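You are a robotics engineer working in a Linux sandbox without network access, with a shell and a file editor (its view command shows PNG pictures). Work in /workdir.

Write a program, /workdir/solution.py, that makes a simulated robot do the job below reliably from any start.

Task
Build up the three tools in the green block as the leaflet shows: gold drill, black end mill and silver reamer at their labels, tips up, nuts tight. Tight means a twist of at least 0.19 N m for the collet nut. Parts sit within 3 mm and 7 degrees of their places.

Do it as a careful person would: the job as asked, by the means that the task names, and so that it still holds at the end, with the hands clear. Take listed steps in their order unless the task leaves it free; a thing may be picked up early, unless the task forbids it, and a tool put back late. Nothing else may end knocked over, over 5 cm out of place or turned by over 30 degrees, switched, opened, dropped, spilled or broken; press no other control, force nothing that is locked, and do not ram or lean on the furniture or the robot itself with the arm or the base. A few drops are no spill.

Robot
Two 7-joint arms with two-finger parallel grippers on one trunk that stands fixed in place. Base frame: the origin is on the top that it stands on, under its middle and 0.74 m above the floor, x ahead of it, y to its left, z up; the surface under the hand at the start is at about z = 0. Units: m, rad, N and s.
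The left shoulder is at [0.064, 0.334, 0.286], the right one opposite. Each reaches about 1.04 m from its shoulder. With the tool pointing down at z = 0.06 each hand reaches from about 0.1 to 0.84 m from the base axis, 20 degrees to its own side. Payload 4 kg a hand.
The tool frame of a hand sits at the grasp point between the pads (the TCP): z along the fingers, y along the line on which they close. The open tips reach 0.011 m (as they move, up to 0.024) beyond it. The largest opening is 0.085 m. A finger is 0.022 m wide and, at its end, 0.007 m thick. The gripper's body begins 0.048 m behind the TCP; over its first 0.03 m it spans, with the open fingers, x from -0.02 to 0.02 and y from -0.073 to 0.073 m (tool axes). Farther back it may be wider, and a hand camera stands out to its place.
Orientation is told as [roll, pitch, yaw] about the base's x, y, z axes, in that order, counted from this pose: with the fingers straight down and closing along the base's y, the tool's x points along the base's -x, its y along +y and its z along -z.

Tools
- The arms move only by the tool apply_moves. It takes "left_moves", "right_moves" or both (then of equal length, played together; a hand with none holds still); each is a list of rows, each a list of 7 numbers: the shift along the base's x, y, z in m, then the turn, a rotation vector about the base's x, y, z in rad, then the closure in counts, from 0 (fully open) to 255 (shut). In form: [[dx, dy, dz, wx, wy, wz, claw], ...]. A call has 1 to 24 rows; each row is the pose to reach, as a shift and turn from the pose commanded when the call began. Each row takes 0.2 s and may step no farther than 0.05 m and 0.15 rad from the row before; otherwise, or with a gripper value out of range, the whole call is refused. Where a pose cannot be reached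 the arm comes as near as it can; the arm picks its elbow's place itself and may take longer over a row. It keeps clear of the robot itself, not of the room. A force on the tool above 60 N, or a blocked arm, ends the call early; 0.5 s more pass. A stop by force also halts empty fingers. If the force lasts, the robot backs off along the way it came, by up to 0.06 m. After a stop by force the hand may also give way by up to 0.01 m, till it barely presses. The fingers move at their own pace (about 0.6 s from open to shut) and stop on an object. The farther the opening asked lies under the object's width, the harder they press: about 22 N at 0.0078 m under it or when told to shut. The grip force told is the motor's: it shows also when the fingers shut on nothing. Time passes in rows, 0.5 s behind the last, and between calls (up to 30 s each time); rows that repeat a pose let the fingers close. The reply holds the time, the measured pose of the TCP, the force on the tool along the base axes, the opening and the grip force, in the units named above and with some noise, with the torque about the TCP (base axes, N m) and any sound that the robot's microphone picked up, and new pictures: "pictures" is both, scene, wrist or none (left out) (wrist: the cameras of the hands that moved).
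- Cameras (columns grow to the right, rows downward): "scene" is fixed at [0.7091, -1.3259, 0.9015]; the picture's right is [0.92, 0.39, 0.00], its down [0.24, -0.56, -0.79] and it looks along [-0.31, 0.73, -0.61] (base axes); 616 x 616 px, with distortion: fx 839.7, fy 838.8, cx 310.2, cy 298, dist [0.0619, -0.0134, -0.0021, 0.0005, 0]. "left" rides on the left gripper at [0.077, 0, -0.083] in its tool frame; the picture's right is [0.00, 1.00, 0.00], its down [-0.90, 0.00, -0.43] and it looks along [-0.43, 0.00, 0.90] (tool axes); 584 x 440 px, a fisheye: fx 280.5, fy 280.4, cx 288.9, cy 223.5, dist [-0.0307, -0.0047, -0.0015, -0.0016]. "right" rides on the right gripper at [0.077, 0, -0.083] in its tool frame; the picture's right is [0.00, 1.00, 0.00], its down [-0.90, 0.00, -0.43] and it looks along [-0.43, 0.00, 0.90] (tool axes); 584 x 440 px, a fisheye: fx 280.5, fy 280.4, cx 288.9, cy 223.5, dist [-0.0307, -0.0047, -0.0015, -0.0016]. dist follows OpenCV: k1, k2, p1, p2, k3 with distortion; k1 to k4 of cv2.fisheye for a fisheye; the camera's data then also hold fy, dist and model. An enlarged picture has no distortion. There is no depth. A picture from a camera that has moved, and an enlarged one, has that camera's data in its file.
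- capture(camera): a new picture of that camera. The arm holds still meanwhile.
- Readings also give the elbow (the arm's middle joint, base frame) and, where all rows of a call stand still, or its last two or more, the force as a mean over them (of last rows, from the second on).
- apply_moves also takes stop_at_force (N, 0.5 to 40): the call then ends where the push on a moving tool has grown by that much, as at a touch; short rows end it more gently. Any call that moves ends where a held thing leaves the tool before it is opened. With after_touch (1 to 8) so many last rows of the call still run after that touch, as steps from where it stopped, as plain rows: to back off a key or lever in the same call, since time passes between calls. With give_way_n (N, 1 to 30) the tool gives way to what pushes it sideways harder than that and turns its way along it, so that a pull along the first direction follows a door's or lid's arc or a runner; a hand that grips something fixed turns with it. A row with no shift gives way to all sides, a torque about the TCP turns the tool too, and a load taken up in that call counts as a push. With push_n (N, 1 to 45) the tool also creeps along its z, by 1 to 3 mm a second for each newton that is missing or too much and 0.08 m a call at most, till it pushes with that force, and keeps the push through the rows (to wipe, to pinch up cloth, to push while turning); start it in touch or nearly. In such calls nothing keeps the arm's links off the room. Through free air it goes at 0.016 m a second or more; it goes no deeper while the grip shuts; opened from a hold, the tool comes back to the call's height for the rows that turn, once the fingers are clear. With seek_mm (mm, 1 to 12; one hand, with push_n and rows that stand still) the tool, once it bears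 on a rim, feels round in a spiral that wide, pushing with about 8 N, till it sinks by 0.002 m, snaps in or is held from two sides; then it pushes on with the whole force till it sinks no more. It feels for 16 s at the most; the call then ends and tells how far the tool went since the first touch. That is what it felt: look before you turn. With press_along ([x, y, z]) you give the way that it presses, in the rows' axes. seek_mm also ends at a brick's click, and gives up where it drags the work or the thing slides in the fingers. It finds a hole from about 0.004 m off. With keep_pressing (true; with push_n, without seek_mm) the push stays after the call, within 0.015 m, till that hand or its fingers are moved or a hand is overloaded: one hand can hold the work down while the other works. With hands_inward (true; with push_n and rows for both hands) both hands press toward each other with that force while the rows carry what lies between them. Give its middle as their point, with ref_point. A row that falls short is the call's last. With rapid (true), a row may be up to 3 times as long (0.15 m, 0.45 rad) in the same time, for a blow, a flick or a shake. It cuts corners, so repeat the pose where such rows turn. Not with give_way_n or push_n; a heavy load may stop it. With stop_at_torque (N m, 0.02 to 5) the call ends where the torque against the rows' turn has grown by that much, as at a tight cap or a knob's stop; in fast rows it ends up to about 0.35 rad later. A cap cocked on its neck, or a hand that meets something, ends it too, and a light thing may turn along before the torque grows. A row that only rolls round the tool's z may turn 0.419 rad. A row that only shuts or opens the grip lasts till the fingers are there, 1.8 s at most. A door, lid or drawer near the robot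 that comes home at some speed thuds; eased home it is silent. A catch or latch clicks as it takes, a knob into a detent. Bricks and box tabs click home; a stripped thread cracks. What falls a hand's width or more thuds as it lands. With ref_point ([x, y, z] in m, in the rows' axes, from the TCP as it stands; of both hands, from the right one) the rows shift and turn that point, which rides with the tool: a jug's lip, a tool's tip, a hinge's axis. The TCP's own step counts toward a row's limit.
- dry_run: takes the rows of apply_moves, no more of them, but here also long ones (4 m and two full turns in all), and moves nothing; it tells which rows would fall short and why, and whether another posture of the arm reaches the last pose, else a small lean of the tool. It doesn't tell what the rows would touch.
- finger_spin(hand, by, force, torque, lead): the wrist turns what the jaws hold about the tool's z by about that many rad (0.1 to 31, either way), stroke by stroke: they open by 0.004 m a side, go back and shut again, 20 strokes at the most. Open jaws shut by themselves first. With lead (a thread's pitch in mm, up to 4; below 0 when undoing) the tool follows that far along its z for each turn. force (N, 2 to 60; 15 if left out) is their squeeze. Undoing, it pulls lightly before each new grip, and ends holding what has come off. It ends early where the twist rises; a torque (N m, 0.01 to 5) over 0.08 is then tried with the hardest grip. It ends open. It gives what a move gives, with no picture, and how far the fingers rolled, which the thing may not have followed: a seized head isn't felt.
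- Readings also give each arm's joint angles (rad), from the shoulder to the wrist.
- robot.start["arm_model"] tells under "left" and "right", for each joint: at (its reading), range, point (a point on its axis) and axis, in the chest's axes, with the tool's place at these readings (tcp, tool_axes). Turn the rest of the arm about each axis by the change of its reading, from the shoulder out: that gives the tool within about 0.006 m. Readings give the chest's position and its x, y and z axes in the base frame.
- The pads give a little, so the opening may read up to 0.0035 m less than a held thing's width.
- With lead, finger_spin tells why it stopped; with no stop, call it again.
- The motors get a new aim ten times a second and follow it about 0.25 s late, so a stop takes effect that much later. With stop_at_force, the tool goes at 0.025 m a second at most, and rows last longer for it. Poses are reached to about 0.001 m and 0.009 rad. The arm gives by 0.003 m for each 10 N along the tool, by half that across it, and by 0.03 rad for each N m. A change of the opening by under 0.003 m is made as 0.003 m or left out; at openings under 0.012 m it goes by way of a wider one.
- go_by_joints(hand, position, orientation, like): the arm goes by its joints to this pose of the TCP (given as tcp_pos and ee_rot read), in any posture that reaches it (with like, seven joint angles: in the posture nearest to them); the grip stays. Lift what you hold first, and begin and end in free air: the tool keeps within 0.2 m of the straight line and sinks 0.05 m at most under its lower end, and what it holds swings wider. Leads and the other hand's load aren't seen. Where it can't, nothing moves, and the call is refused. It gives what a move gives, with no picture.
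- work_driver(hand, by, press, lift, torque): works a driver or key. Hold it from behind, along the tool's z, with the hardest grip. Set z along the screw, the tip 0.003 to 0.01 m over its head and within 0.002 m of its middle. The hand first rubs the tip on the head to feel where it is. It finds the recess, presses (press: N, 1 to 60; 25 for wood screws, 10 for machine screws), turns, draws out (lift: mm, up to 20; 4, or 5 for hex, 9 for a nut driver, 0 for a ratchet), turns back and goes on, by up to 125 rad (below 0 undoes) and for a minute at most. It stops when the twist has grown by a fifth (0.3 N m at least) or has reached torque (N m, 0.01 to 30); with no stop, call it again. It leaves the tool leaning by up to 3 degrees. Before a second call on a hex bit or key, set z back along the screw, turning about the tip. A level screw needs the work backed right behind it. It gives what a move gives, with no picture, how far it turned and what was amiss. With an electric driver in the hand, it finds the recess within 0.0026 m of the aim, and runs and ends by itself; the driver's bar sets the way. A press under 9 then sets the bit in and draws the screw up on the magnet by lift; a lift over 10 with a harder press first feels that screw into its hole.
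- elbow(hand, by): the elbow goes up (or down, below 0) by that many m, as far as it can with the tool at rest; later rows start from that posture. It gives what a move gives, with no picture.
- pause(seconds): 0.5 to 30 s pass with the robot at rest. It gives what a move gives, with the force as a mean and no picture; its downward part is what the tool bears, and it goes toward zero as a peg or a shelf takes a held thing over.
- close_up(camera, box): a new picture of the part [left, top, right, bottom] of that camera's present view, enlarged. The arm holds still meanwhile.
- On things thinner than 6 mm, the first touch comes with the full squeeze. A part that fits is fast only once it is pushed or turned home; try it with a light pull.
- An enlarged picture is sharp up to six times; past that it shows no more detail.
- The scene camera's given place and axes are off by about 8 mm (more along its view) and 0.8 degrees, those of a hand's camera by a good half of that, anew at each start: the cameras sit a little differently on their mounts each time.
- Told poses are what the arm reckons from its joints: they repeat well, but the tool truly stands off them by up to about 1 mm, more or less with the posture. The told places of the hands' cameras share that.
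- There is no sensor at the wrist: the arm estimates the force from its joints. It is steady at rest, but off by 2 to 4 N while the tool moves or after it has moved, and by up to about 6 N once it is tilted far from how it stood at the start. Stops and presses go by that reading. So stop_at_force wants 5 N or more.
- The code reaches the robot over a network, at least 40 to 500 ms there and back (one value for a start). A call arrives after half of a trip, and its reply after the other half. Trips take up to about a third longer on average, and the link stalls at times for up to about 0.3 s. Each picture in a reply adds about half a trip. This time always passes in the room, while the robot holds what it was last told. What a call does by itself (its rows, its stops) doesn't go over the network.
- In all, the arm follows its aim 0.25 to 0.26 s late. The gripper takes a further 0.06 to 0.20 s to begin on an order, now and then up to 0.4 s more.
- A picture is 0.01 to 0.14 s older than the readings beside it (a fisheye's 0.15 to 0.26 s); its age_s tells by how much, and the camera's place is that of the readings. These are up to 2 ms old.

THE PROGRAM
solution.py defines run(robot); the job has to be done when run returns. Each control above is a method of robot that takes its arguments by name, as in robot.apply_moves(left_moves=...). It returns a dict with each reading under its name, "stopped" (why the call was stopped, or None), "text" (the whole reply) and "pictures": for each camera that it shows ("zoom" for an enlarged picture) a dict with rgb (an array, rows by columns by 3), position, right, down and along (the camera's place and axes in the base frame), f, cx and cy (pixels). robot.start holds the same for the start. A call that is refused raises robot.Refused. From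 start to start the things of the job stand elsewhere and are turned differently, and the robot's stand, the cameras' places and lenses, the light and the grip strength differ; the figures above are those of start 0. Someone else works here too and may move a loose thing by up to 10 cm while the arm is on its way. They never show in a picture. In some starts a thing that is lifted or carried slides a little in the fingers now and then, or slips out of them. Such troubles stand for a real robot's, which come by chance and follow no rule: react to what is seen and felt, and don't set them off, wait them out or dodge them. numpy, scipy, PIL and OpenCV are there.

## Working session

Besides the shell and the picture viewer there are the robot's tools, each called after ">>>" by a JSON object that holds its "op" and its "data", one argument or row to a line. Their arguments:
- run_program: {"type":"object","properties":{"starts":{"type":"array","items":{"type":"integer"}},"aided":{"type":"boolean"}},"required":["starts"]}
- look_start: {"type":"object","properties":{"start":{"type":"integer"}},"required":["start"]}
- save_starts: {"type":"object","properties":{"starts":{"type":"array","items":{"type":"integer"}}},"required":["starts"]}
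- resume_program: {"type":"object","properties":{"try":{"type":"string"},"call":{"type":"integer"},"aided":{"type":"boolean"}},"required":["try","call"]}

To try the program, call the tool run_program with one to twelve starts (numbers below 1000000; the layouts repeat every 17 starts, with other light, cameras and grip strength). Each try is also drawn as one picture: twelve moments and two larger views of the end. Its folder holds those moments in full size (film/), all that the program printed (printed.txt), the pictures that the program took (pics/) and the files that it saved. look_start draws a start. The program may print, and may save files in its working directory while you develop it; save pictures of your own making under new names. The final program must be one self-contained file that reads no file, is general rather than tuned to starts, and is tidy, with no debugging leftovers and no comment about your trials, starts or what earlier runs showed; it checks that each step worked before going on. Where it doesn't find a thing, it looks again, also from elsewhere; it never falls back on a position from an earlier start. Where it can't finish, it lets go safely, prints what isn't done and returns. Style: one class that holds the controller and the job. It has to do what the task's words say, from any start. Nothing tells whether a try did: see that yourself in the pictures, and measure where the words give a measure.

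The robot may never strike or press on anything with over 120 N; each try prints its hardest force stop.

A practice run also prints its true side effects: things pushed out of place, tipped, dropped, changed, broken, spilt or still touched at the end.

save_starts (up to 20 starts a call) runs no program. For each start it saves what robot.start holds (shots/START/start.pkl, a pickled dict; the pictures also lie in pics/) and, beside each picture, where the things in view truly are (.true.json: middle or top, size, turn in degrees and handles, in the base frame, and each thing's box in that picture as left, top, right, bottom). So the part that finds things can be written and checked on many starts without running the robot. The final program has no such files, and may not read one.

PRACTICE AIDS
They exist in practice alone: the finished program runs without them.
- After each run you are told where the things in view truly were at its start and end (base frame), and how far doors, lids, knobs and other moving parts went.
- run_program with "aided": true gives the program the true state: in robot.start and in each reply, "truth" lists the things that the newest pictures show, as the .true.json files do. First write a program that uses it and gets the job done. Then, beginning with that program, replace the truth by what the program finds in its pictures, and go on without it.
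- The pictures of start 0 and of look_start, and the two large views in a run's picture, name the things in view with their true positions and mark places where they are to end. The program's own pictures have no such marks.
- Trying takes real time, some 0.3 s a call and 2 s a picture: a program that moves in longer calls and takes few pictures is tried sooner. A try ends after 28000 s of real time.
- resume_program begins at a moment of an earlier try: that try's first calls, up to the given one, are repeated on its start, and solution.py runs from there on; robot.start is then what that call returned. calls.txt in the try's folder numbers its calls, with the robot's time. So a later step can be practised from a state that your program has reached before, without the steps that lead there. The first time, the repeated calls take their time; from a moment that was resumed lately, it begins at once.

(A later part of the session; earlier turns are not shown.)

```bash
        for shift in ((0, 0), (0.06, -0.06), (-0.06, 0.05)):
            wide, close = self.survey(shift)
            if not self.mount.any():
                rough = find_block(wide, 0.55)
                self.block, self.mount = calibrate(wide + close, self.block if rough is None else rough, self.mount)
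                set_mount(self.camera, self.mount)
            self.map_fixtures(wide)
            if not self.sockets[0].cutter:
                self.block, self.mount = calibrate(wide + close + self.read_labels(), self.block, self.mount)
            del close
            for lead in self.leads(wide):
                self.inspect(*lead)
                if not self.missing():
                    self.name_cutters()
                    self.stock_known = True
                    return
        raise RuntimeError("can't find: " + ", ".join(self.missing()))

    def name_cutters(self):
        cutters = [part for part in self.loose if part.kind in LABELS]
        kinds = [socket.cutter for socket in self.sockets if len(socket.stack) < 3
                 and not (socket.unseated and socket.unseated.kind in LABELS)]
        if cutters:
            scores = np.array([[colour_of(cutter)[kind] for kind in kinds] for cutter in cutters])
            for cutter, column in zip(cutters, best_pairing(scores)):
                cutter.kind = kinds[column]

    # ------------------------------------------------------------ taking and placing

    def axis_of(self, socket):
        """Where the socket's axis meets the bench: by its chuck, once that is in."""
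        return socket.stack[0].foot * [1, 1, 0] if socket.stack else on_bench(self.block, [socket.x, 0, 0])

    def placings(self, held, socket, headings):
        """For each heading: the pose in which to let go of the held part, the pose above that to come by,
        and the clearance between the two."""
        kind, width = KINDS[held.kind], width_of(held.kind)
        lean = [np.arctan2(held.axis[1], -held.axis[2]), np.arcsin(held.axis[0])]
        seated = poses_holding(held.foot, self.axis_of(socket) + kind.seat * UP,
                               np.c_[np.tile(lean, (len(headings), 1)), headings])
        spheres = np.unique(np.vstack([hand_spheres(width), hand_spheres(width + PLAY)]), axis=0)
        drop = max(kind.rim + 0.001 - lowest(spheres, seated[0]), 0)
        top = max([TRAVEL_HEIGHT] + [part.foot[2] + length_of(part.kind) for part in socket.stack])
        rise = top + 0.012 - kind.seat
        gaps = self.clearance_above(raised(seated, drop), rise - drop, spheres, [*socket.stack, socket.unseated])
        return raised(seated, drop), raised(seated, rise), gaps - (drop > 0.018)

    def grasps(self, part, socket):
        """Yields (cost, pose of the grasp, pose above it), the best first, that also let the part be placed.
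        The pads lie along the part; the hand may lean over it and come from any side."""
        kind, opening = KINDS[part.kind], width_of(part.kind) + PLAY
        sides = np.radians(np.arange(0, 360, 10))
        depth, lean, side = grid(kind.depths, np.radians(np.arange(-60, 61, 10)), sides).T
        frame = frame_along(part.axis, UP if part.axis[2] < 0.9 else part.slot)
        angles = Rotation.from_matrix(frame @ Rotation.from_euler("yz", np.c_[lean, side]).as_matrix()).as_euler("xyz")
        points = np.outer(tip_reach(width_of(part.kind)) - depth, UP)
        poses = poses_holding(points, grip_of(part), angles)
        _, room, twist = arm_posture(self.shoulder, poses)
        slant = np.arccos(np.clip(-tool_axes(poses)[:, 2, 2], -1, 1))
        costs = np.maximum(np.abs(lean), slant) + 30 * (kind.depths[0] - depth) - 5 * np.minimum(room, 0.04)
        costs += 0.02 * np.abs(twist - arm_posture(self.shoulder, self.pose())[2])
        order = np.flatnonzero((room > 0) & (slant < 1.2))
        order, spheres, places = order[np.argsort(costs[order])], hand_spheres(opening), {}
        slot = round(np.arctan2(*(part.slot @ frame)[1::-1]) / sides[1])
        top = max(TRAVEL_HEIGHT, spheres_of(part)[:, 2].max() + 0.012)
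        for first in range(0, len(order), 110):
            batch, found = order[first:first + 110], []
            lift = np.maximum(top - lowest(spheres, poses[batch]), self.carrying_height(part) - grip_of(part)[2])
            gaps = self.clearance_above(poses[batch], lift, spheres, [part])
            for index, gap in zip(batch[gaps > 0.0015], gaps[gaps > 0.0015]):
                key = depth[index], lean[index]
                if key not in places:
                    axis = np.array([np.sin(lean[index]), 0, -np.cos(lean[index])])
                    held = make_part(part.kind, points[index] - kind.grip * axis, axis)
                    places[key] = self.placings(held, socket, self.block[2] + sides)[2] > 0.004
                aligned = places[key][(index - slot) % 18::18].any() or part.kind != "chuck"
                if places[key].any():
                    above = raised(poses[index], top - lowest(spheres, poses[index]))
                    found.append((costs[index] - 25 * min(gap, 0.012) + 0.5 * (not aligned), poses[index], above))
            yield from sorted(found, key=lambda grasp: grasp[0])

    def carrying_height(self, part):
        """How high the grip must be for the part to clear the bench's things, even if it swings."""
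        return TRAVEL_HEIGHT + 0.012 + KINDS[part.kind].grip

    def take(self, part, socket):
        """Comes over the part, makes sure of where it is now, grips it and lifts it."""
        self.opening = width_of(part.kind) + PLAY
        for _ in range(3):
            grasp = next((grasp for _, grasp, above in islice(self.grasps(part, socket), 0, 18, 3)
                          if self.travel(above, [grasp])), None)
            if grasp is None:
                raise RuntimeError(f"the {part.kind} is out of reach")
            view = self.close_up(middle_of(part), 0.035 + length_of(part.kind) / 3)
            turns = [0.06 * UP] * bool(part.axis[2] < 0.9)
            seen = settle(refine(part, [view], 0.003 * np.eye(3)[:2], turns, (0.006, 0.003)), [view])
            if seen.score < 0.22:
                self.stock_known, socket.unseated = False, None
                raise RuntimeError(f"the {part.kind} is no longer where it was")
            shift, turn = grip_of(seen) - grip_of(part), np.linalg.norm(seen.axis - part.axis)
            if part.kind == "chuck":
                unmoved = part.view and np.linalg.norm(shift) < 0.004
                seen.slot = find_slots(seen, [view] + [part.view] * bool(unmoved))
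            vars(part).update(vars(seen), view=None)
            if np.linalg.norm(shift) < 0.004 and turn < 0.1:
                break
        grasp = grasp + np.r_[shift, 0, 0, 0]
        self.move(self.line_to(raised(grasp, self.pose()[2] - grasp[2])))
        if self.follow(self.line_to(grasp, 0.006), stop_at_force=9):
            raise RuntimeError(f"the fingers touched something on their way to the {part.kind}")
        self.grip(0)
        if abs(self.reading("gripper_width") - width_of(part.kind)) > 0.004:
            self.grip(width_of(part.kind) + PLAY)
            raise RuntimeError(f"the fingers did not get hold of the {part.kind}")
        pose, axes = self.pose(), tool_axes(self.pose())
        self.held, self.taken_from = moved(part, axes.T, -pose[:3] @ axes), pose
        self.held.foot[1], self.held.hidden = 0.0, 0.0
        self.held.axis = unit(self.held.axis * [1, 0, 1])
        self.loose, socket.unseated = [other for other in self.loose if other is not part], None
        self.move(self.line_to(raised(pose, max(self.carrying_height(part) - grip_of(part)[2], 0.04)), 0.015))

    def come_over(self, socket):
        """Brings the held part upright over the socket, a chuck with its slots over the keys if the arm can do that.
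        Returns the pose in which to let go and the pose above it."""
        pose = self.pose()
        upright = tool_axes(self.placings(self.held, socket, [0.0])[0][0])
        slot = upright @ self.held.slot
        turns = np.radians(np.arange(0, 360, 10))
        headings = self.block[2] - np.arctan2(slot[1], slot[0]) + turns
        poses, aboves, gaps = self.placings(self.held, socket, headings)
        _, room, twists = arm_posture(self.shoulder, poses)
        costs = 0.1 * np.abs(twists - arm_posture(self.shoulder, pose)[2]) - 25 * np.minimum(gaps, 0.02)
        costs -= 10 * np.minimum(room, 0.04)
        if self.held.kind == "chuck":
            askew = np.abs(wrap(turns, np.pi))
            costs += 2 * (askew > 0.01) + askew
        for index in islice((index for index in np.argsort(costs) if gaps[index] > 0.002), 6):
            if self.travel(aboves[index], [poses[index]]):
                return poses[index], aboves[index]
        raise RuntimeError(f"the {self.held.kind} can't be brought to its place")

    def place(self, socket):
        """Measures the held part over the socket, lowers it in, lets go and looks at how it sits."""
        name, kind = self.held.kind, KINDS[self.held.kind]
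        for _ in range(4):
            release, above = self.come_over(socket)
            pose, axes = self.pose(), tool_axes(self.pose())
            thought = moved(self.held, axes, pose[:3])
            view = self.close_up(thought.foot + (0.04 if name == "chuck" else 0) * UP, 0.075)
            seen = fit_in_hand(thought, view, axes)
            self.held = moved(seen, axes.T, -pose[:3] @ axes)
            if np.linalg.norm(seen.axis - thought.axis) < 0.06 and np.linalg.norm(seen.foot - thought.foot) < 0.008:
                break
        if socket.stack:
            socket.stack[0] = settle(socket.stack[0], [view])
        (release,), (above,), _ = self.placings(self.held, socket, release[5:])
        self.move(self.line_to(above))
        self.lower(raised(release, -0.002 * (self.foot_height(release) < kind.seat + 0.0005)))
        if self.pose()[2] > release[2] + 0.003 and name != "chuck":
            self.follow(np.tile(self.pose(), (2, 1)), push_n=8, seek_mm=4, press_along=[0, 0, -1])
        if self.foot_height(self.pose()) > max(kind.rim - 0.004, kind.seat + 0.008):
            raise RuntimeError(f"the {name} does not go in")
        self.held = None
        self.grip(width_of(name) + PLAY)
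        self.move(self.line_to(above, 0.015))
        self.check_seat(name, socket)

    def foot_height(self, pose):
        return pose[2] + tool_axes(pose)[2] @ self.held.foot

    def sighting(self, name, socket, heights):
        """The part on the socket's axis, with its foot at one of these heights, that a close-up shows best."""
        view = self.close_up(self.axis_of(socket) + (KINDS[name].seat + 0.6 * length_of(name)) * UP, 0.06)
        if socket.stack:
            socket.stack[0] = settle(socket.stack[0], [view])
        base = self.axis_of(socket)
        shifts = [0.0007 * unit(np.cross(UP, view.eye - base)), 0.0005 * UP]
        fits = [refine(make_part(name, base + z * UP, hidden=round(max(KINDS[name].rim - z, 0), 3)), [view], shifts,
                       blurs=(0.002,), weight=0.01) for z in heights]
        part = max(fits, key=lambda fit: fit.score)
        part.view = view
        return part

    def check_seat(self, name, socket):
        kind = KINDS[name]
        part = self.sighting(name, socket, kind.seat + np.arange(0, max(kind.rim - kind.seat, 0.012), 0.002))
        if part.score < 0.2:
            self.stock_known = False
            raise RuntimeError(f"the {name} does not show in its place")
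        if part.foot[2] > kind.seat + 0.003:
            part.slot = find_slots(part, [part.view]) if name == "chuck" else part.slot
            socket.unseated = part
            raise RuntimeError(f"the {name} sits too high")
        part.foot[2], part.view = kind.seat, None
        socket.stack.append(part)

    def install(self, name, socket):
        """Puts a part of this kind into the socket; of several, the one that is easiest to take."""
        if not self.held:
            if not self.stock_known:
                self.take_stock()
            parts = [socket.unseated] if socket.unseated else [part for part in self.loose if part.kind == name]
            self.take(min(parts, key=lambda part: next(self.grasps(part, socket), [np.inf])[0]), socket)
        self.place(socket)

    # ------------------------------------------------------------ tightening

    def strokes(self, socket):
        """Yields runs of poses that turn the nut clockwise, the longest and most upright first. The nut lies as deep
        between the pads as the cutter's tip allows, since they squeeze harder there."""
        cutter = socket.stack[2]
        middle = KINDS["nut"].seat - THREAD_LENGTH + length_of("nut") / 2
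        tip = cutter.foot[2] + length_of(cutter.kind) - middle
        spheres, headings = hand_spheres(width_of("nut") + PLAY), -0.13 * np.arange(70)
        found = []
        for lean in np.radians([0, 10, -10, 20, -20, 30, -30]):
            point = max(tip * np.cos(lean) + 0.005 * abs(np.sin(lean)) + 0.0025 - PALM_DEPTH, 0.003) * UP
            poses = poses_holding(point, self.axis_of(socket) + middle * UP, grid([0], [lean], headings))
            gaps = self.clearance_above(poses, 0.08, spheres, socket.stack)
            gaps = np.minimum(gaps, arm_posture(self.shoulder, poses)[1])
            for count in (21, 16, 11, 7):
                least = np.lib.stride_tricks.sliding_window_view(gaps, count).min(1)
                if least.max() > 0.002:
                    found.append((abs(lean) - 0.02 * count, poses[least.argmax():][:count]))
        return [stroke for _, stroke in sorted(found, key=lambda item: item[0])]

    def twist(self):
        return self.reading("torque")[2]

    def strain(self, poses, **options):
        """Turns on in short moves; returns the mean reading of the twist over them."""
        readings = []
        for pose in poses:
            self.follow(np.array([pose]), **options)
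            readings.append(self.twist())
        return np.mean(readings)

    def tighten(self, socket):
        """Screws the nut down stroke by stroke until the pads slip on it, then checks its twist and its height."""
        width = width_of("nut")
        self.opening = width + PLAY
        stroke = next((stroke for stroke in self.strokes(socket)[:6]
                       if self.travel(raised(stroke[0], 0.085), stroke[::4])), None)
        if stroke is None:
            raise RuntimeError("the hand can't get round the nut")
        stroke = raised(stroke, np.linspace(0.001, 0, len(stroke)))
        quick = stroke if stroke[0, 4] else stroke[::-3][::-1]
        if self.follow(self.line_to(quick[0], 0.006), stop_at_force=9):
            raise RuntimeError("the fingers touched something on their way to the nut")
        idle, turns, firm = [], 0.0, 0
        while firm < 2 and turns < THREAD_LENGTH / THREAD_PITCH + 1.5:
            self.grip(0)
            if abs(self.reading("gripper_width") - width) > 0.004:
                raise RuntimeError("the fingers did not get hold of the nut")
            self.follow(quick[1:])
            turns += (quick[0, 5] - quick[-1, 5]) / (2 * np.pi)
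            loaded = self.twist()
            self.grip(width + PLAY)
            self.follow(quick[-2::-1])
            idle.append(self.twist())
            firm = (firm + 1) * (loaded - np.mean(idle) > 0.12)
        self.grip(0)
        steps = np.linspace(quick[0], stroke[3], 9)[1:]
        twist = self.strain(steps) - np.mean(idle)
        self.grip(width + PLAY)
        self.move(self.line_to(raised(self.pose(), 0.06), 0.015))
        nut = self.sighting("nut", socket, KINDS["nut"].seat + np.arange(-0.008, 0.005, 0.002))
        if twist < TIGHT or nut.foot[2] > KINDS["nut"].seat - THREAD_LENGTH / 2:
            raise RuntimeError("the nut is not tight yet")
        socket.tight = True

    # ------------------------------------------------------------ the job

    def persist(self, step, *arguments):
        for attempts_left in reversed(range(8)):
            try:
                return step(*arguments)
            except (RuntimeError, self.robot.Refused) as trouble:
                if not attempts_left:
                    raise
                print(f"Once more: {trouble}.")
                self.back_off()

    def build(self):
        self.choose_hand()
        self.persist(self.take_stock)
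        for step in ("chuck", "collet", "cutter", "nut"):
            for socket in self.sockets:
                self.persist(self.install, socket.cutter if step == "cutter" else step, socket)
                if step == "nut":
                    self.persist(self.tighten, socket)

    def leave(self):
        """Sets down what is still held, where it was taken, and takes the hand clear."""
        if self.held and self.travel(raised(self.taken_from, self.carrying_height(self.held))):
            self.lower(self.taken_from)
            self.held = None
        self.back_off()
        self.follow(self.line_to(raised(self.pose(), 0.05)))

    def run(self):
        try:
            self.build()
            print("The three tools are built and their nuts are tight.")
        except (RuntimeError, self.robot.Refused) as trouble:
            print(f"Stopped: {trouble}.")
            for socket in self.sockets:
                left = ["chuck", "collet", "cutter", "nut", "tightening"][len(socket.stack) + socket.tight:]
                print(f"Not done for the {socket.cutter or 'tool'}: {', '.join(left) or 'nothing'}.")
        if self.hand:
            self.leave()


def run(robot):
    ToolBuilder(robot).run()
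E
cat > common.py <<'E'
import sys,pickle,time,glob,os; sys.path.insert(0,'/workdir')
from mont import mont
for f in sorted(glob.glob('/workdir/dev/parts/[a-e]_*.py')): exec(compile(open(f).read(),f,'exec'))
np.set_printoptions(precision=4,suppress=True,linewidth=170)
def load(s):
    return pickle.load(open(glob.glob(f'/workdir/runs/01[78]_start{s}/pics.pkl')[0],'rb'))
def view_of(P,mount=np.zeros(6)):
    hand=()
    if 'pose' in P:
        sp=hand_spheres(P.get('width',0.0853)); hand=np.c_[P['pose'][:3]+sp[:,:3]@tool_axes(P['pose']).T,sp[:,3]]
    v=make_view(P,mount,hand); v.tag=P.get('tag'); return v
def truths(Ps):
    T={}
    for P in Ps:
        for t in P.get('truth') or []: T[(t['name'],*np.round(t['centre'],2))]=t
    return list(T.values())
STARTS=[1,2,3,4,5,6,7,9,10,12,13,16]
NAME={'collet chuck':'chuck','collet':'collet','collet nut':'nut','twist drill':'drill','end mill':'mill','reamer':'reamer'}
def draw(v,parts,im=None):
    im=v.rgb.copy() if im is None else im
    for p in parts:
        sight=unit(v.eye-p.foot-p.axis*length_of(p.kind)*.7); st=int(round(np.degrees(np.arccos(sight@p.axis))/4))
        X=contours(p.kind,p.hidden,64)[st][0]@frame_along(p.axis,sight).T+p.foot
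        for k,u in enumerate(project(v,X)): cv2.circle(im,(int(u[0]*16),int(u[1]*16)),20,(255,0,0) if k<64 else (0,255,255),-1,cv2.LINE_AA,4)
    return im
E
python -c "from common import *; print('ok')"
```

```text
ok
```

```bash
cd /workdir && ls -la . dev dev/parts runs && wc -l dev/parts/*.py && cat dev/parts/a_head.py dev/parts/b_geom.py
```

```text
.:
total 40
drwxr-xr-x  7 agent agent 4096 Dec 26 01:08 .
drwxr-xr-x 22 root  root  4096 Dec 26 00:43 ..
drwxr-xr-x  4 agent agent 4096 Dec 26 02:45 dev
-rw-r--r--  1 agent agent  574 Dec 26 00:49 mont.py
drwxr-xr-x  2 agent agent 4096 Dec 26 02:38 pics
drwxr-xr-x 28 agent agent 4096 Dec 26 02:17 runs
drwxr-xr-x 36 agent agent 4096 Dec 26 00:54 shots
-rwxr-xr-x  1 agent agent  190 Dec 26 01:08 show.sh
-rw-r--r--  1 agent agent   71 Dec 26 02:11 solution.py
drwxr-xr-x  3 agent agent 4096 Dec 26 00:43 start0

dev:
total 144
drwxr-xr-x 4 agent agent 4096 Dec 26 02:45 .
drwxr-xr-x 7 agent agent 4096 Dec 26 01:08 ..
drwxr-xr-x 2 agent agent 4096 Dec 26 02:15 __pycache__
-rw-r--r-- 1 agent agent 1370 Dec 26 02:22 cal.pkl
-rw-r--r-- 1 agent agent 1343 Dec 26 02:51 common.py
-rw-r--r-- 1 agent agent 2249 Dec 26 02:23 fix.pkl
-rw-r--r-- 1 agent agent  553 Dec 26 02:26 lay.py
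-rw-r--r-- 1 agent agent 3738 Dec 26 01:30 lib.py
-rw-r--r-- 1 agent agent 2355 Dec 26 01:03 m1.py
-rw-r--r-- 1 agent agent  848 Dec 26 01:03 m2.py
-rw-r--r-- 1 agent agent  401 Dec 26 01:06 m3.py
-rw-r--r-- 1 agent agent 1822 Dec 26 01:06 m4.py
-rw-r--r-- 1 agent agent 2102 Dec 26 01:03 meas.py
-rw-r--r-- 1 agent agent 4178 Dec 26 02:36 o1.txt
-rw-r--r-- 1 agent agent 4167 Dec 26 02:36 o2.txt
-rw-r--r-- 1 agent agent 1687 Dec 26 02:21 p1.py
-rw-r--r-- 1 agent agent 1985 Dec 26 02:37 p10.py
-rw-r--r-- 1 agent agent 1877 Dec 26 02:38 p11.py
-rw-r--r-- 1 agent agent  653 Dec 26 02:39 p12.py
-rw-r--r-- 1 agent agent 1127 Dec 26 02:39 p13.py
-rw-r--r-- 1 agent agent 1691 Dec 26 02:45 p14.py
-rw-r--r-- 1 agent agent  799 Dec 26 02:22 p2.py
-rw-r--r-- 1 agent agent 1408 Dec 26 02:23 p3.py
-rw-r--r-- 1 agent agent 1962 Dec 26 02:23 p4.py
-rw-r--r-- 1 agent agent 1313 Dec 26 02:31 p5.py
-rw-r--r-- 1 agent agent 1879 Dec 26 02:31 p6.py
-rw-r--r-- 1 agent agent 1460 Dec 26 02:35 p7.py
-rw-r--r-- 1 agent agent  940 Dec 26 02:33 p8.py
-rw-r--r-- 1 agent agent 1171 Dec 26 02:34 p9.py
drwxr-xr-x 2 agent agent 4096 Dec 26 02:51 parts
-rw-r--r-- 1 agent agent 7079 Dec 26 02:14 t_motion.py
-rw-r--r-- 1 agent agent  321 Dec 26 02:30 v1.py
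-rw-r--r-- 1 agent agent  232 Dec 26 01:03 x0.npy

dev/parts:
total 84
drwxr-xr-x 2 agent agent  4096 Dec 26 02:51 .
drwxr-xr-x 4 agent agent  4096 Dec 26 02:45 ..
-rw-r--r-- 1 agent agent  3466 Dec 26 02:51 a_head.py
-rw-r--r-- 1 agent agent  6578 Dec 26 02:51 b_geom.py
-rw-r--r-- 1 agent agent 14397 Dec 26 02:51 c_vision.py
-rw-r--r-- 1 agent agent  7406 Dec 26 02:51 d_find.py
-rw-r--r-- 1 agent agent 37493 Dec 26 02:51 e_job.py

runs:
total 112
drwxr-xr-x 28 agent agent 4096 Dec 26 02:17 .
drwxr-xr-x  7 agent agent 4096 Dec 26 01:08 ..
drwxr-xr-x  4 agent agent 4096 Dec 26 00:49 002_start0
drwxr-xr-x  4 agent agent 4096 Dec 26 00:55 004_start0
drwxr-xr-x  4 agent agent 4096 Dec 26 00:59 005_start0
drwxr-xr-x  4 agent agent 4096 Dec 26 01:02 006_start0
drwxr-xr-x  4 agent agent 4096 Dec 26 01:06 007_start0
drwxr-xr-x  4 agent agent 4096 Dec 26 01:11 008_start0
drwxr-xr-x  4 agent agent 4096 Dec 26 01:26 009_start0
drwxr-xr-x  4 agent agent 4096 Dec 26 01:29 010_start0
drwxr-xr-x  4 agent agent 4096 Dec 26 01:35 011_start0
drwxr-xr-x  3 agent agent 4096 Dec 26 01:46 012_start0
drwxr-xr-x  3 agent agent 4096 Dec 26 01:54 013_start0
drwxr-xr-x  3 agent agent 4096 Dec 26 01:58 014_start0
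drwxr-xr-x  3 agent agent 4096 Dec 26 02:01 015_start0
drwxr-xr-x  3 agent agent 4096 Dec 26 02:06 016_start0
drwxr-xr-x  4 agent agent 4096 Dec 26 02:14 017_start1
drwxr-xr-x  4 agent agent 4096 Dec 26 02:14 017_start16
drwxr-xr-x  4 agent agent 4096 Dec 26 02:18 018_start10
drwxr-xr-x  4 agent agent 4096 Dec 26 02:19 018_start12
drwxr-xr-x  4 agent agent 4096 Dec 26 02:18 018_start13
drwxr-xr-x  4 agent agent 4096 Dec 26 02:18 018_start2
drwxr-xr-x  4 agent agent 4096 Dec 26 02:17 018_start3
drwxr-xr-x  4 agent agent 4096 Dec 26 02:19 018_start4
drwxr-xr-x  4 agent agent 4096 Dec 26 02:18 018_start5
drwxr-xr-x  4 agent agent 4096 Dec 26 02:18 018_start6
drwxr-xr-x  4 agent agent 4096 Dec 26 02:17 018_start7
drwxr-xr-x  4 agent agent 4096 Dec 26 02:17 018_start9
   65 dev/parts/a_head.py
  147 dev/parts/b_geom.py
  265 dev/parts/c_vision.py
  147 dev/parts/d_find.py
  649 dev/parts/e_job.py
 1273 total
"""Builds up a drill, an end mill and a reamer in the green block: chucks, then collets, then cutters, then nuts.

The hand camera surveys the bench and is calibrated on the block's sockets. Parts are found by fitting their
outlines to the pictures. Each part is looked at before it is taken, in the hand, and once it is in its place.
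"""
from copy import copy
from functools import lru_cache
from itertools import islice, permutations
from types import SimpleNamespace

import cv2
import numpy as np
from PIL import Image, ImageDraw, ImageFont
from scipy.optimize import least_squares
from scipy.spatial.transform import Rotation

UP = np.array([0.0, 0.0, 1.0])

# The robot. A pose is [x, y, z, roll, pitch, yaw], as the robot tells it.
FINGERS_DOWN = np.diag([-1.0, 1.0, -1.0])
SHOULDERS = {"left": np.array([0.06, 0.33, 0.286]), "right": np.array([0.06, -0.33, 0.286])}
UPPER_ARM, FOREARM, WRIST_TO_TCP = 0.421, 0.3145, 0.3095
FULL_OPENING, METRES_PER_COUNT = 0.0853, 0.000336
PALM_DEPTH = 0.048
CAMERA_PLACE = np.array([0.077, 0.0, -0.083])
CLEAR_SIGHT = np.array([-0.259, 0.0, 0.966])  # from the camera, past the finger tips
TRAVEL_HEIGHT = 0.115  # above every part that stands on the bench
PLAY = 0.011  # by how much the fingers open wider than a part

# The fixtures. The block's x runs along its row of sockets, with the labels on the side of -y.
BLOCK, PLATE = (0.268, 0.072, 0.063), (0.29, 0.122, 0.008)
PARTS_STAND, CHUCK_STAND = (0.176, 0.204, 0.024), (0.076, 0.23, 0.056)
LEAFLET = (0.42, 0.138, 0.265)
SOCKET_PITCH, SOCKET_RADIUS, KEY_HEIGHT = 0.095, 0.0172, 0.008
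LABEL_HEIGHT = 0.040
LABELS = {"drill": "T0 TWIST DRILL", "mill": "T0 END MILL", "reamer": "T0 REAMER"}
CUTTER_HOLE = 0.018
THREAD_PITCH, THREAD_LENGTH, TIGHT = 0.0015, 0.006, 0.19

# Where the survey looks from: x and y in the block's frame, x away from the arm, and the turn of the wrist.
STATIONS = [(0.42, 0.02, -110), (0.25, -0.12, -130), (0.1, 0.08, -50), (0.02, -0.02, 20), (-0.12, 0.08, 70),
            (-0.28, -0.06, 110), (-0.33, 0.1, 40)]

# The parts, all round.
#   profile: (height, radius) from the foot up and over the top face
#   rests:   (tilt, height of the middle) of the ways it can rest on a flat top
#   grip:    the height on it that the pads take; depths: how far behind the finger tips that may lie
#   seat:    the height of its foot when it is in place; rim: the top of what it is set into
KINDS = {
    "chuck": SimpleNamespace(
        profile=[(0, 0.009), (0.048, 0.0159), (0.048, 0.023), (0.064, 0.023), (0.064, 0.015), (0.084, 0.015),
                 (0.084, 0.016), (0.098, 0.016), (0.098, 0.0125)],
        rests=[(0, 0.049), (1.274, 0.0218), (1.571, 0.023)], grip=0.091, depths=(0.02, 0.012, 0.006),
        seat=0.014, rim=0.061),
    "collet": SimpleNamespace(
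        profile=[(0, 0.009), (0.027, 0.0125), (0.0305, 0.0125), (0.0305, 0.0087), (0.035, 0.0087), (0.035, 0.0055)],
        rests=[(0, 0.0175), (1.44, 0.0111)], grip=0.0285, depths=(0.008, 0.005, 0.002), seat=0.088, rim=0.112),
    "nut": SimpleNamespace(
        profile=[(0, 0.021), (0.022, 0.021), (0.022, 0.0098)],
        rests=[(0, 0.011)], grip=0.014, depths=(0.011, 0.007, 0.003), seat=0.108, rim=0.078),
    **{name: SimpleNamespace(
        profile=[(0, 0.005), (length, 0.005)],
        rests=[(0, length / 2 - CUTTER_HOLE)], grip=0.056, depths=(0.01, 0.004), seat=0.088, rim=0.123)
       for name, length in (("drill", 0.076), ("mill", 0.070), ("reamer", 0.080))},
}


# ---------------------------------------------------------------- geometry

def unit(v):
    return v / (np.linalg.norm(v, axis=-1, keepdims=True) + 1e-12)


def wrap(angle, period=2 * np.pi):
    return (angle + period / 2) % period - period / 2


def grid(*values):
    """Every combination of the values, one to a row."""
    return np.stack(np.meshgrid(*values, indexing="ij"), -1).reshape(-1, len(values))


def about_z(angle):
    return Rotation.from_rotvec(np.multiply.outer(angle, UP)).as_matrix()


def frame_along(axis, towards=(0.6, 0.8, 1e-3)):
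    """Axes, as columns, with z along the axis and x as near to the other direction as can be."""
    y = unit(np.cross(axis, towards) + 1e-9)
    return np.stack([np.cross(y, axis), y, np.broadcast_to(axis, y.shape)], -1)


def on_bench(place, points):
    """Takes points from the frame of a fixture that stands at [x, y, yaw] into the base frame."""
    return np.asarray(points) @ about_z(place[2]).T + place * [1, 1, 0]


def tool_axes(poses):
    return Rotation.from_euler("xyz", np.asarray(poses)[..., 3:]).as_matrix() @ FINGERS_DOWN


def poses_holding(point, target, angles):
    """Poses with these [roll, pitch, yaw] that bring a point of the tool frame onto the target."""
    poses = np.concatenate([np.zeros_like(angles), angles], -1)
    poses[..., :3] = target - (tool_axes(poses) @ np.asarray(point)[..., None])[..., 0]
    return poses


def raised(poses, height):
    return poses + np.multiply.outer(height, [0, 0, 1, 0, 0, 0])


def tip_reach(opening):
    """How far the finger tips stand beyond the TCP: the fingers swing on links."""
    return np.sqrt(0.0572 ** 2 - (opening / 2 - 0.005) ** 2) - 0.033


def hand_spheres(opening):
    """Rows of [x, y, z, radius] in the tool frame that fill the gripper, its camera and the wrist."""
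    y, z = opening / 2, tip_reach(opening)
    finger = [(x, y + dy, z - 0.001, 0.001) for x in (-0.010, 0.010) for dy in (0.001, 0.006)]
    finger += [(x, y + 0.004, z - dz, 0.0045) for x in (-0.007, 0, 0.007) for dz in (0.0045, 0.013)]
    finger += [(x, y + 0.007, z - dz, 0.008) for x in (-0.004, 0.004) for dz in (0.023, 0.034)]
    knuckle = np.array([(0, y + 0.014, z - 0.051, 0.018), (0, 0.046 + 0.3 * y, -0.075, 0.019)])
    finger = np.vstack([finger, knuckle, knuckle.mean(0)])
    body = [(0, -0.016, -0.076, 0.028), (0, 0.016, -0.076, 0.028), (-0.038, 0, -0.1, 0.022),
            (0.081, 0, -0.099, 0.022), (0.052, 0, -0.11, 0.02), (0, 0, -0.11, 0.041), (0, 0, -0.14, 0.043)]
    body += [(0.055, side, -0.151, 0.025) for side in (-0.027, 0, 0.027)]
    body += [(0, 0, -back, 0.048) for back in (0.175, 0.21, 0.245, 0.28, 0.315)]
    return np.vstack([finger, finger * [1, -1, 1, 1], body])


def sphere_centres(spheres, poses):
    return poses[..., None, :3] + spheres[:, :3] @ np.swapaxes(tool_axes(poses), -1, -2)


def lowest(spheres, poses):
    return (sphere_centres(spheres, poses)[..., 2] - spheres[:, 3]).min(-1)


def box(centre, axes, size):
    """Distance function of a box whose edges lie along the columns of axes."""
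    def distance(points):
        beyond = np.abs((points - centre) @ axes) - np.asarray(size) / 2
        return np.linalg.norm(np.maximum(beyond, 0), axis=-1) + np.minimum(beyond.max(-1), 0)
    return distance


def slab(place, size):
    """Distance function of a box that stands on the bench at [x, y, yaw]."""
    return box(on_bench(place, size[2] / 2 * UP), about_z(place[2]), size)


def slope(place, width):
    """Distance function of the leaning leaflet, with its front edge at [x, y, yaw], and of what is behind it."""
    face = np.array(LEAFLET) * [0, 1, 1]
    axes = frame_along(unit(face), (1, 0, 0))
    return box(on_bench(place, face / 2 + 0.1 * axes[:, 1]), about_z(place[2]) @ axes,
               [width, 0.21, np.linalg.norm(face) + 0.01])


def cylinder(start, end, radius):
    """Distance function of a cylinder with flat ends."""
    start, end = np.asarray(start, float), np.asarray(end, float)

    def distance(points):
        offset = points - (start + end) / 2
        along = offset @ unit(end - start)
        out = np.sqrt(np.maximum((offset ** 2).sum(-1) - along ** 2, 0)) - radius
        past = np.abs(along) - np.linalg.norm(end - start) / 2
        return np.hypot(np.maximum(out, 0), np.maximum(past, 0)) + np.minimum(np.maximum(out, past), 0)
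    return distance


def arm_posture(shoulder, poses):
    """The arm with its elbow up: the elbow's place, the room left to its joint limits, the last joint's angle."""
    axes = tool_axes(poses)
    pointing = axes[..., 2]
    wrist = poses[..., :3] - WRIST_TO_TCP * pointing
    span = np.linalg.norm(wrist - shoulder, axis=-1)
    line = unit(wrist - shoulder)
    across = unit(np.cross(UP, line))
    cosine = np.clip((UPPER_ARM ** 2 + span ** 2 - FOREARM ** 2) / (2 * UPPER_ARM * span), -1, 1)[..., None]
    elbow = shoulder + UPPER_ARM * (cosine * line + np.sqrt(1 - cosine ** 2) * np.cross(line, across))
    forearm = unit(wrist - elbow)
    hinge = np.cross(forearm, pointing)
    twist = np.arctan2((hinge * axes[..., 0]).sum(-1), -(hinge * axes[..., 1]).sum(-1))
    room = np.min([span - 0.249, 0.71 - span, 0.1 * ((hinge * across).sum(-1) - 0.08),
                   0.1 * ((forearm * pointing).sum(-1) + 0.33), 0.1 * (2.85 - np.abs(twist))], axis=0)
    return elbow, room, twist


def to_polar(shoulder, pose, ahead):
    """A pose as [reach, bearing, z, roll, pitch, heading] round the arm's base. Straight lines in these numbers
    keep off the base and leave the wrist within its range."""
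    offset = pose[:2] - shoulder[:2]
    bearing = ahead + wrap(np.arctan2(offset[1], offset[0]) - ahead)
    heading = np.pi + arm_posture(shoulder, pose)[2]
    return np.r_[np.hypot(*offset), bearing, pose[2:5], heading + wrap(pose[5] - bearing - heading)]


def path_through(shoulder, corners, split):
    """The poses along straight lines between polar corners, this many to each row of a move."""
    legs = []
    for start, end in zip(corners, corners[1:]):
        reach, bearing, height, roll, pitch, heading = end - start
        shift = np.linalg.norm([reach, max(start[0], end[0]) * bearing, height])
        turn = np.hypot(abs(roll) + abs(bearing + heading), pitch)
        legs.append(np.linspace(start, end, split * int(max(shift / 0.04, turn / 0.14) + 1) + 1)[1:])
    reach, bearing, height, roll, pitch, heading = np.vstack(legs).T
    return np.c_[shoulder[0] + reach * np.cos(bearing), shoulder[1] + reach * np.sin(bearing), height,
                 roll, pitch, bearing + heading]
```

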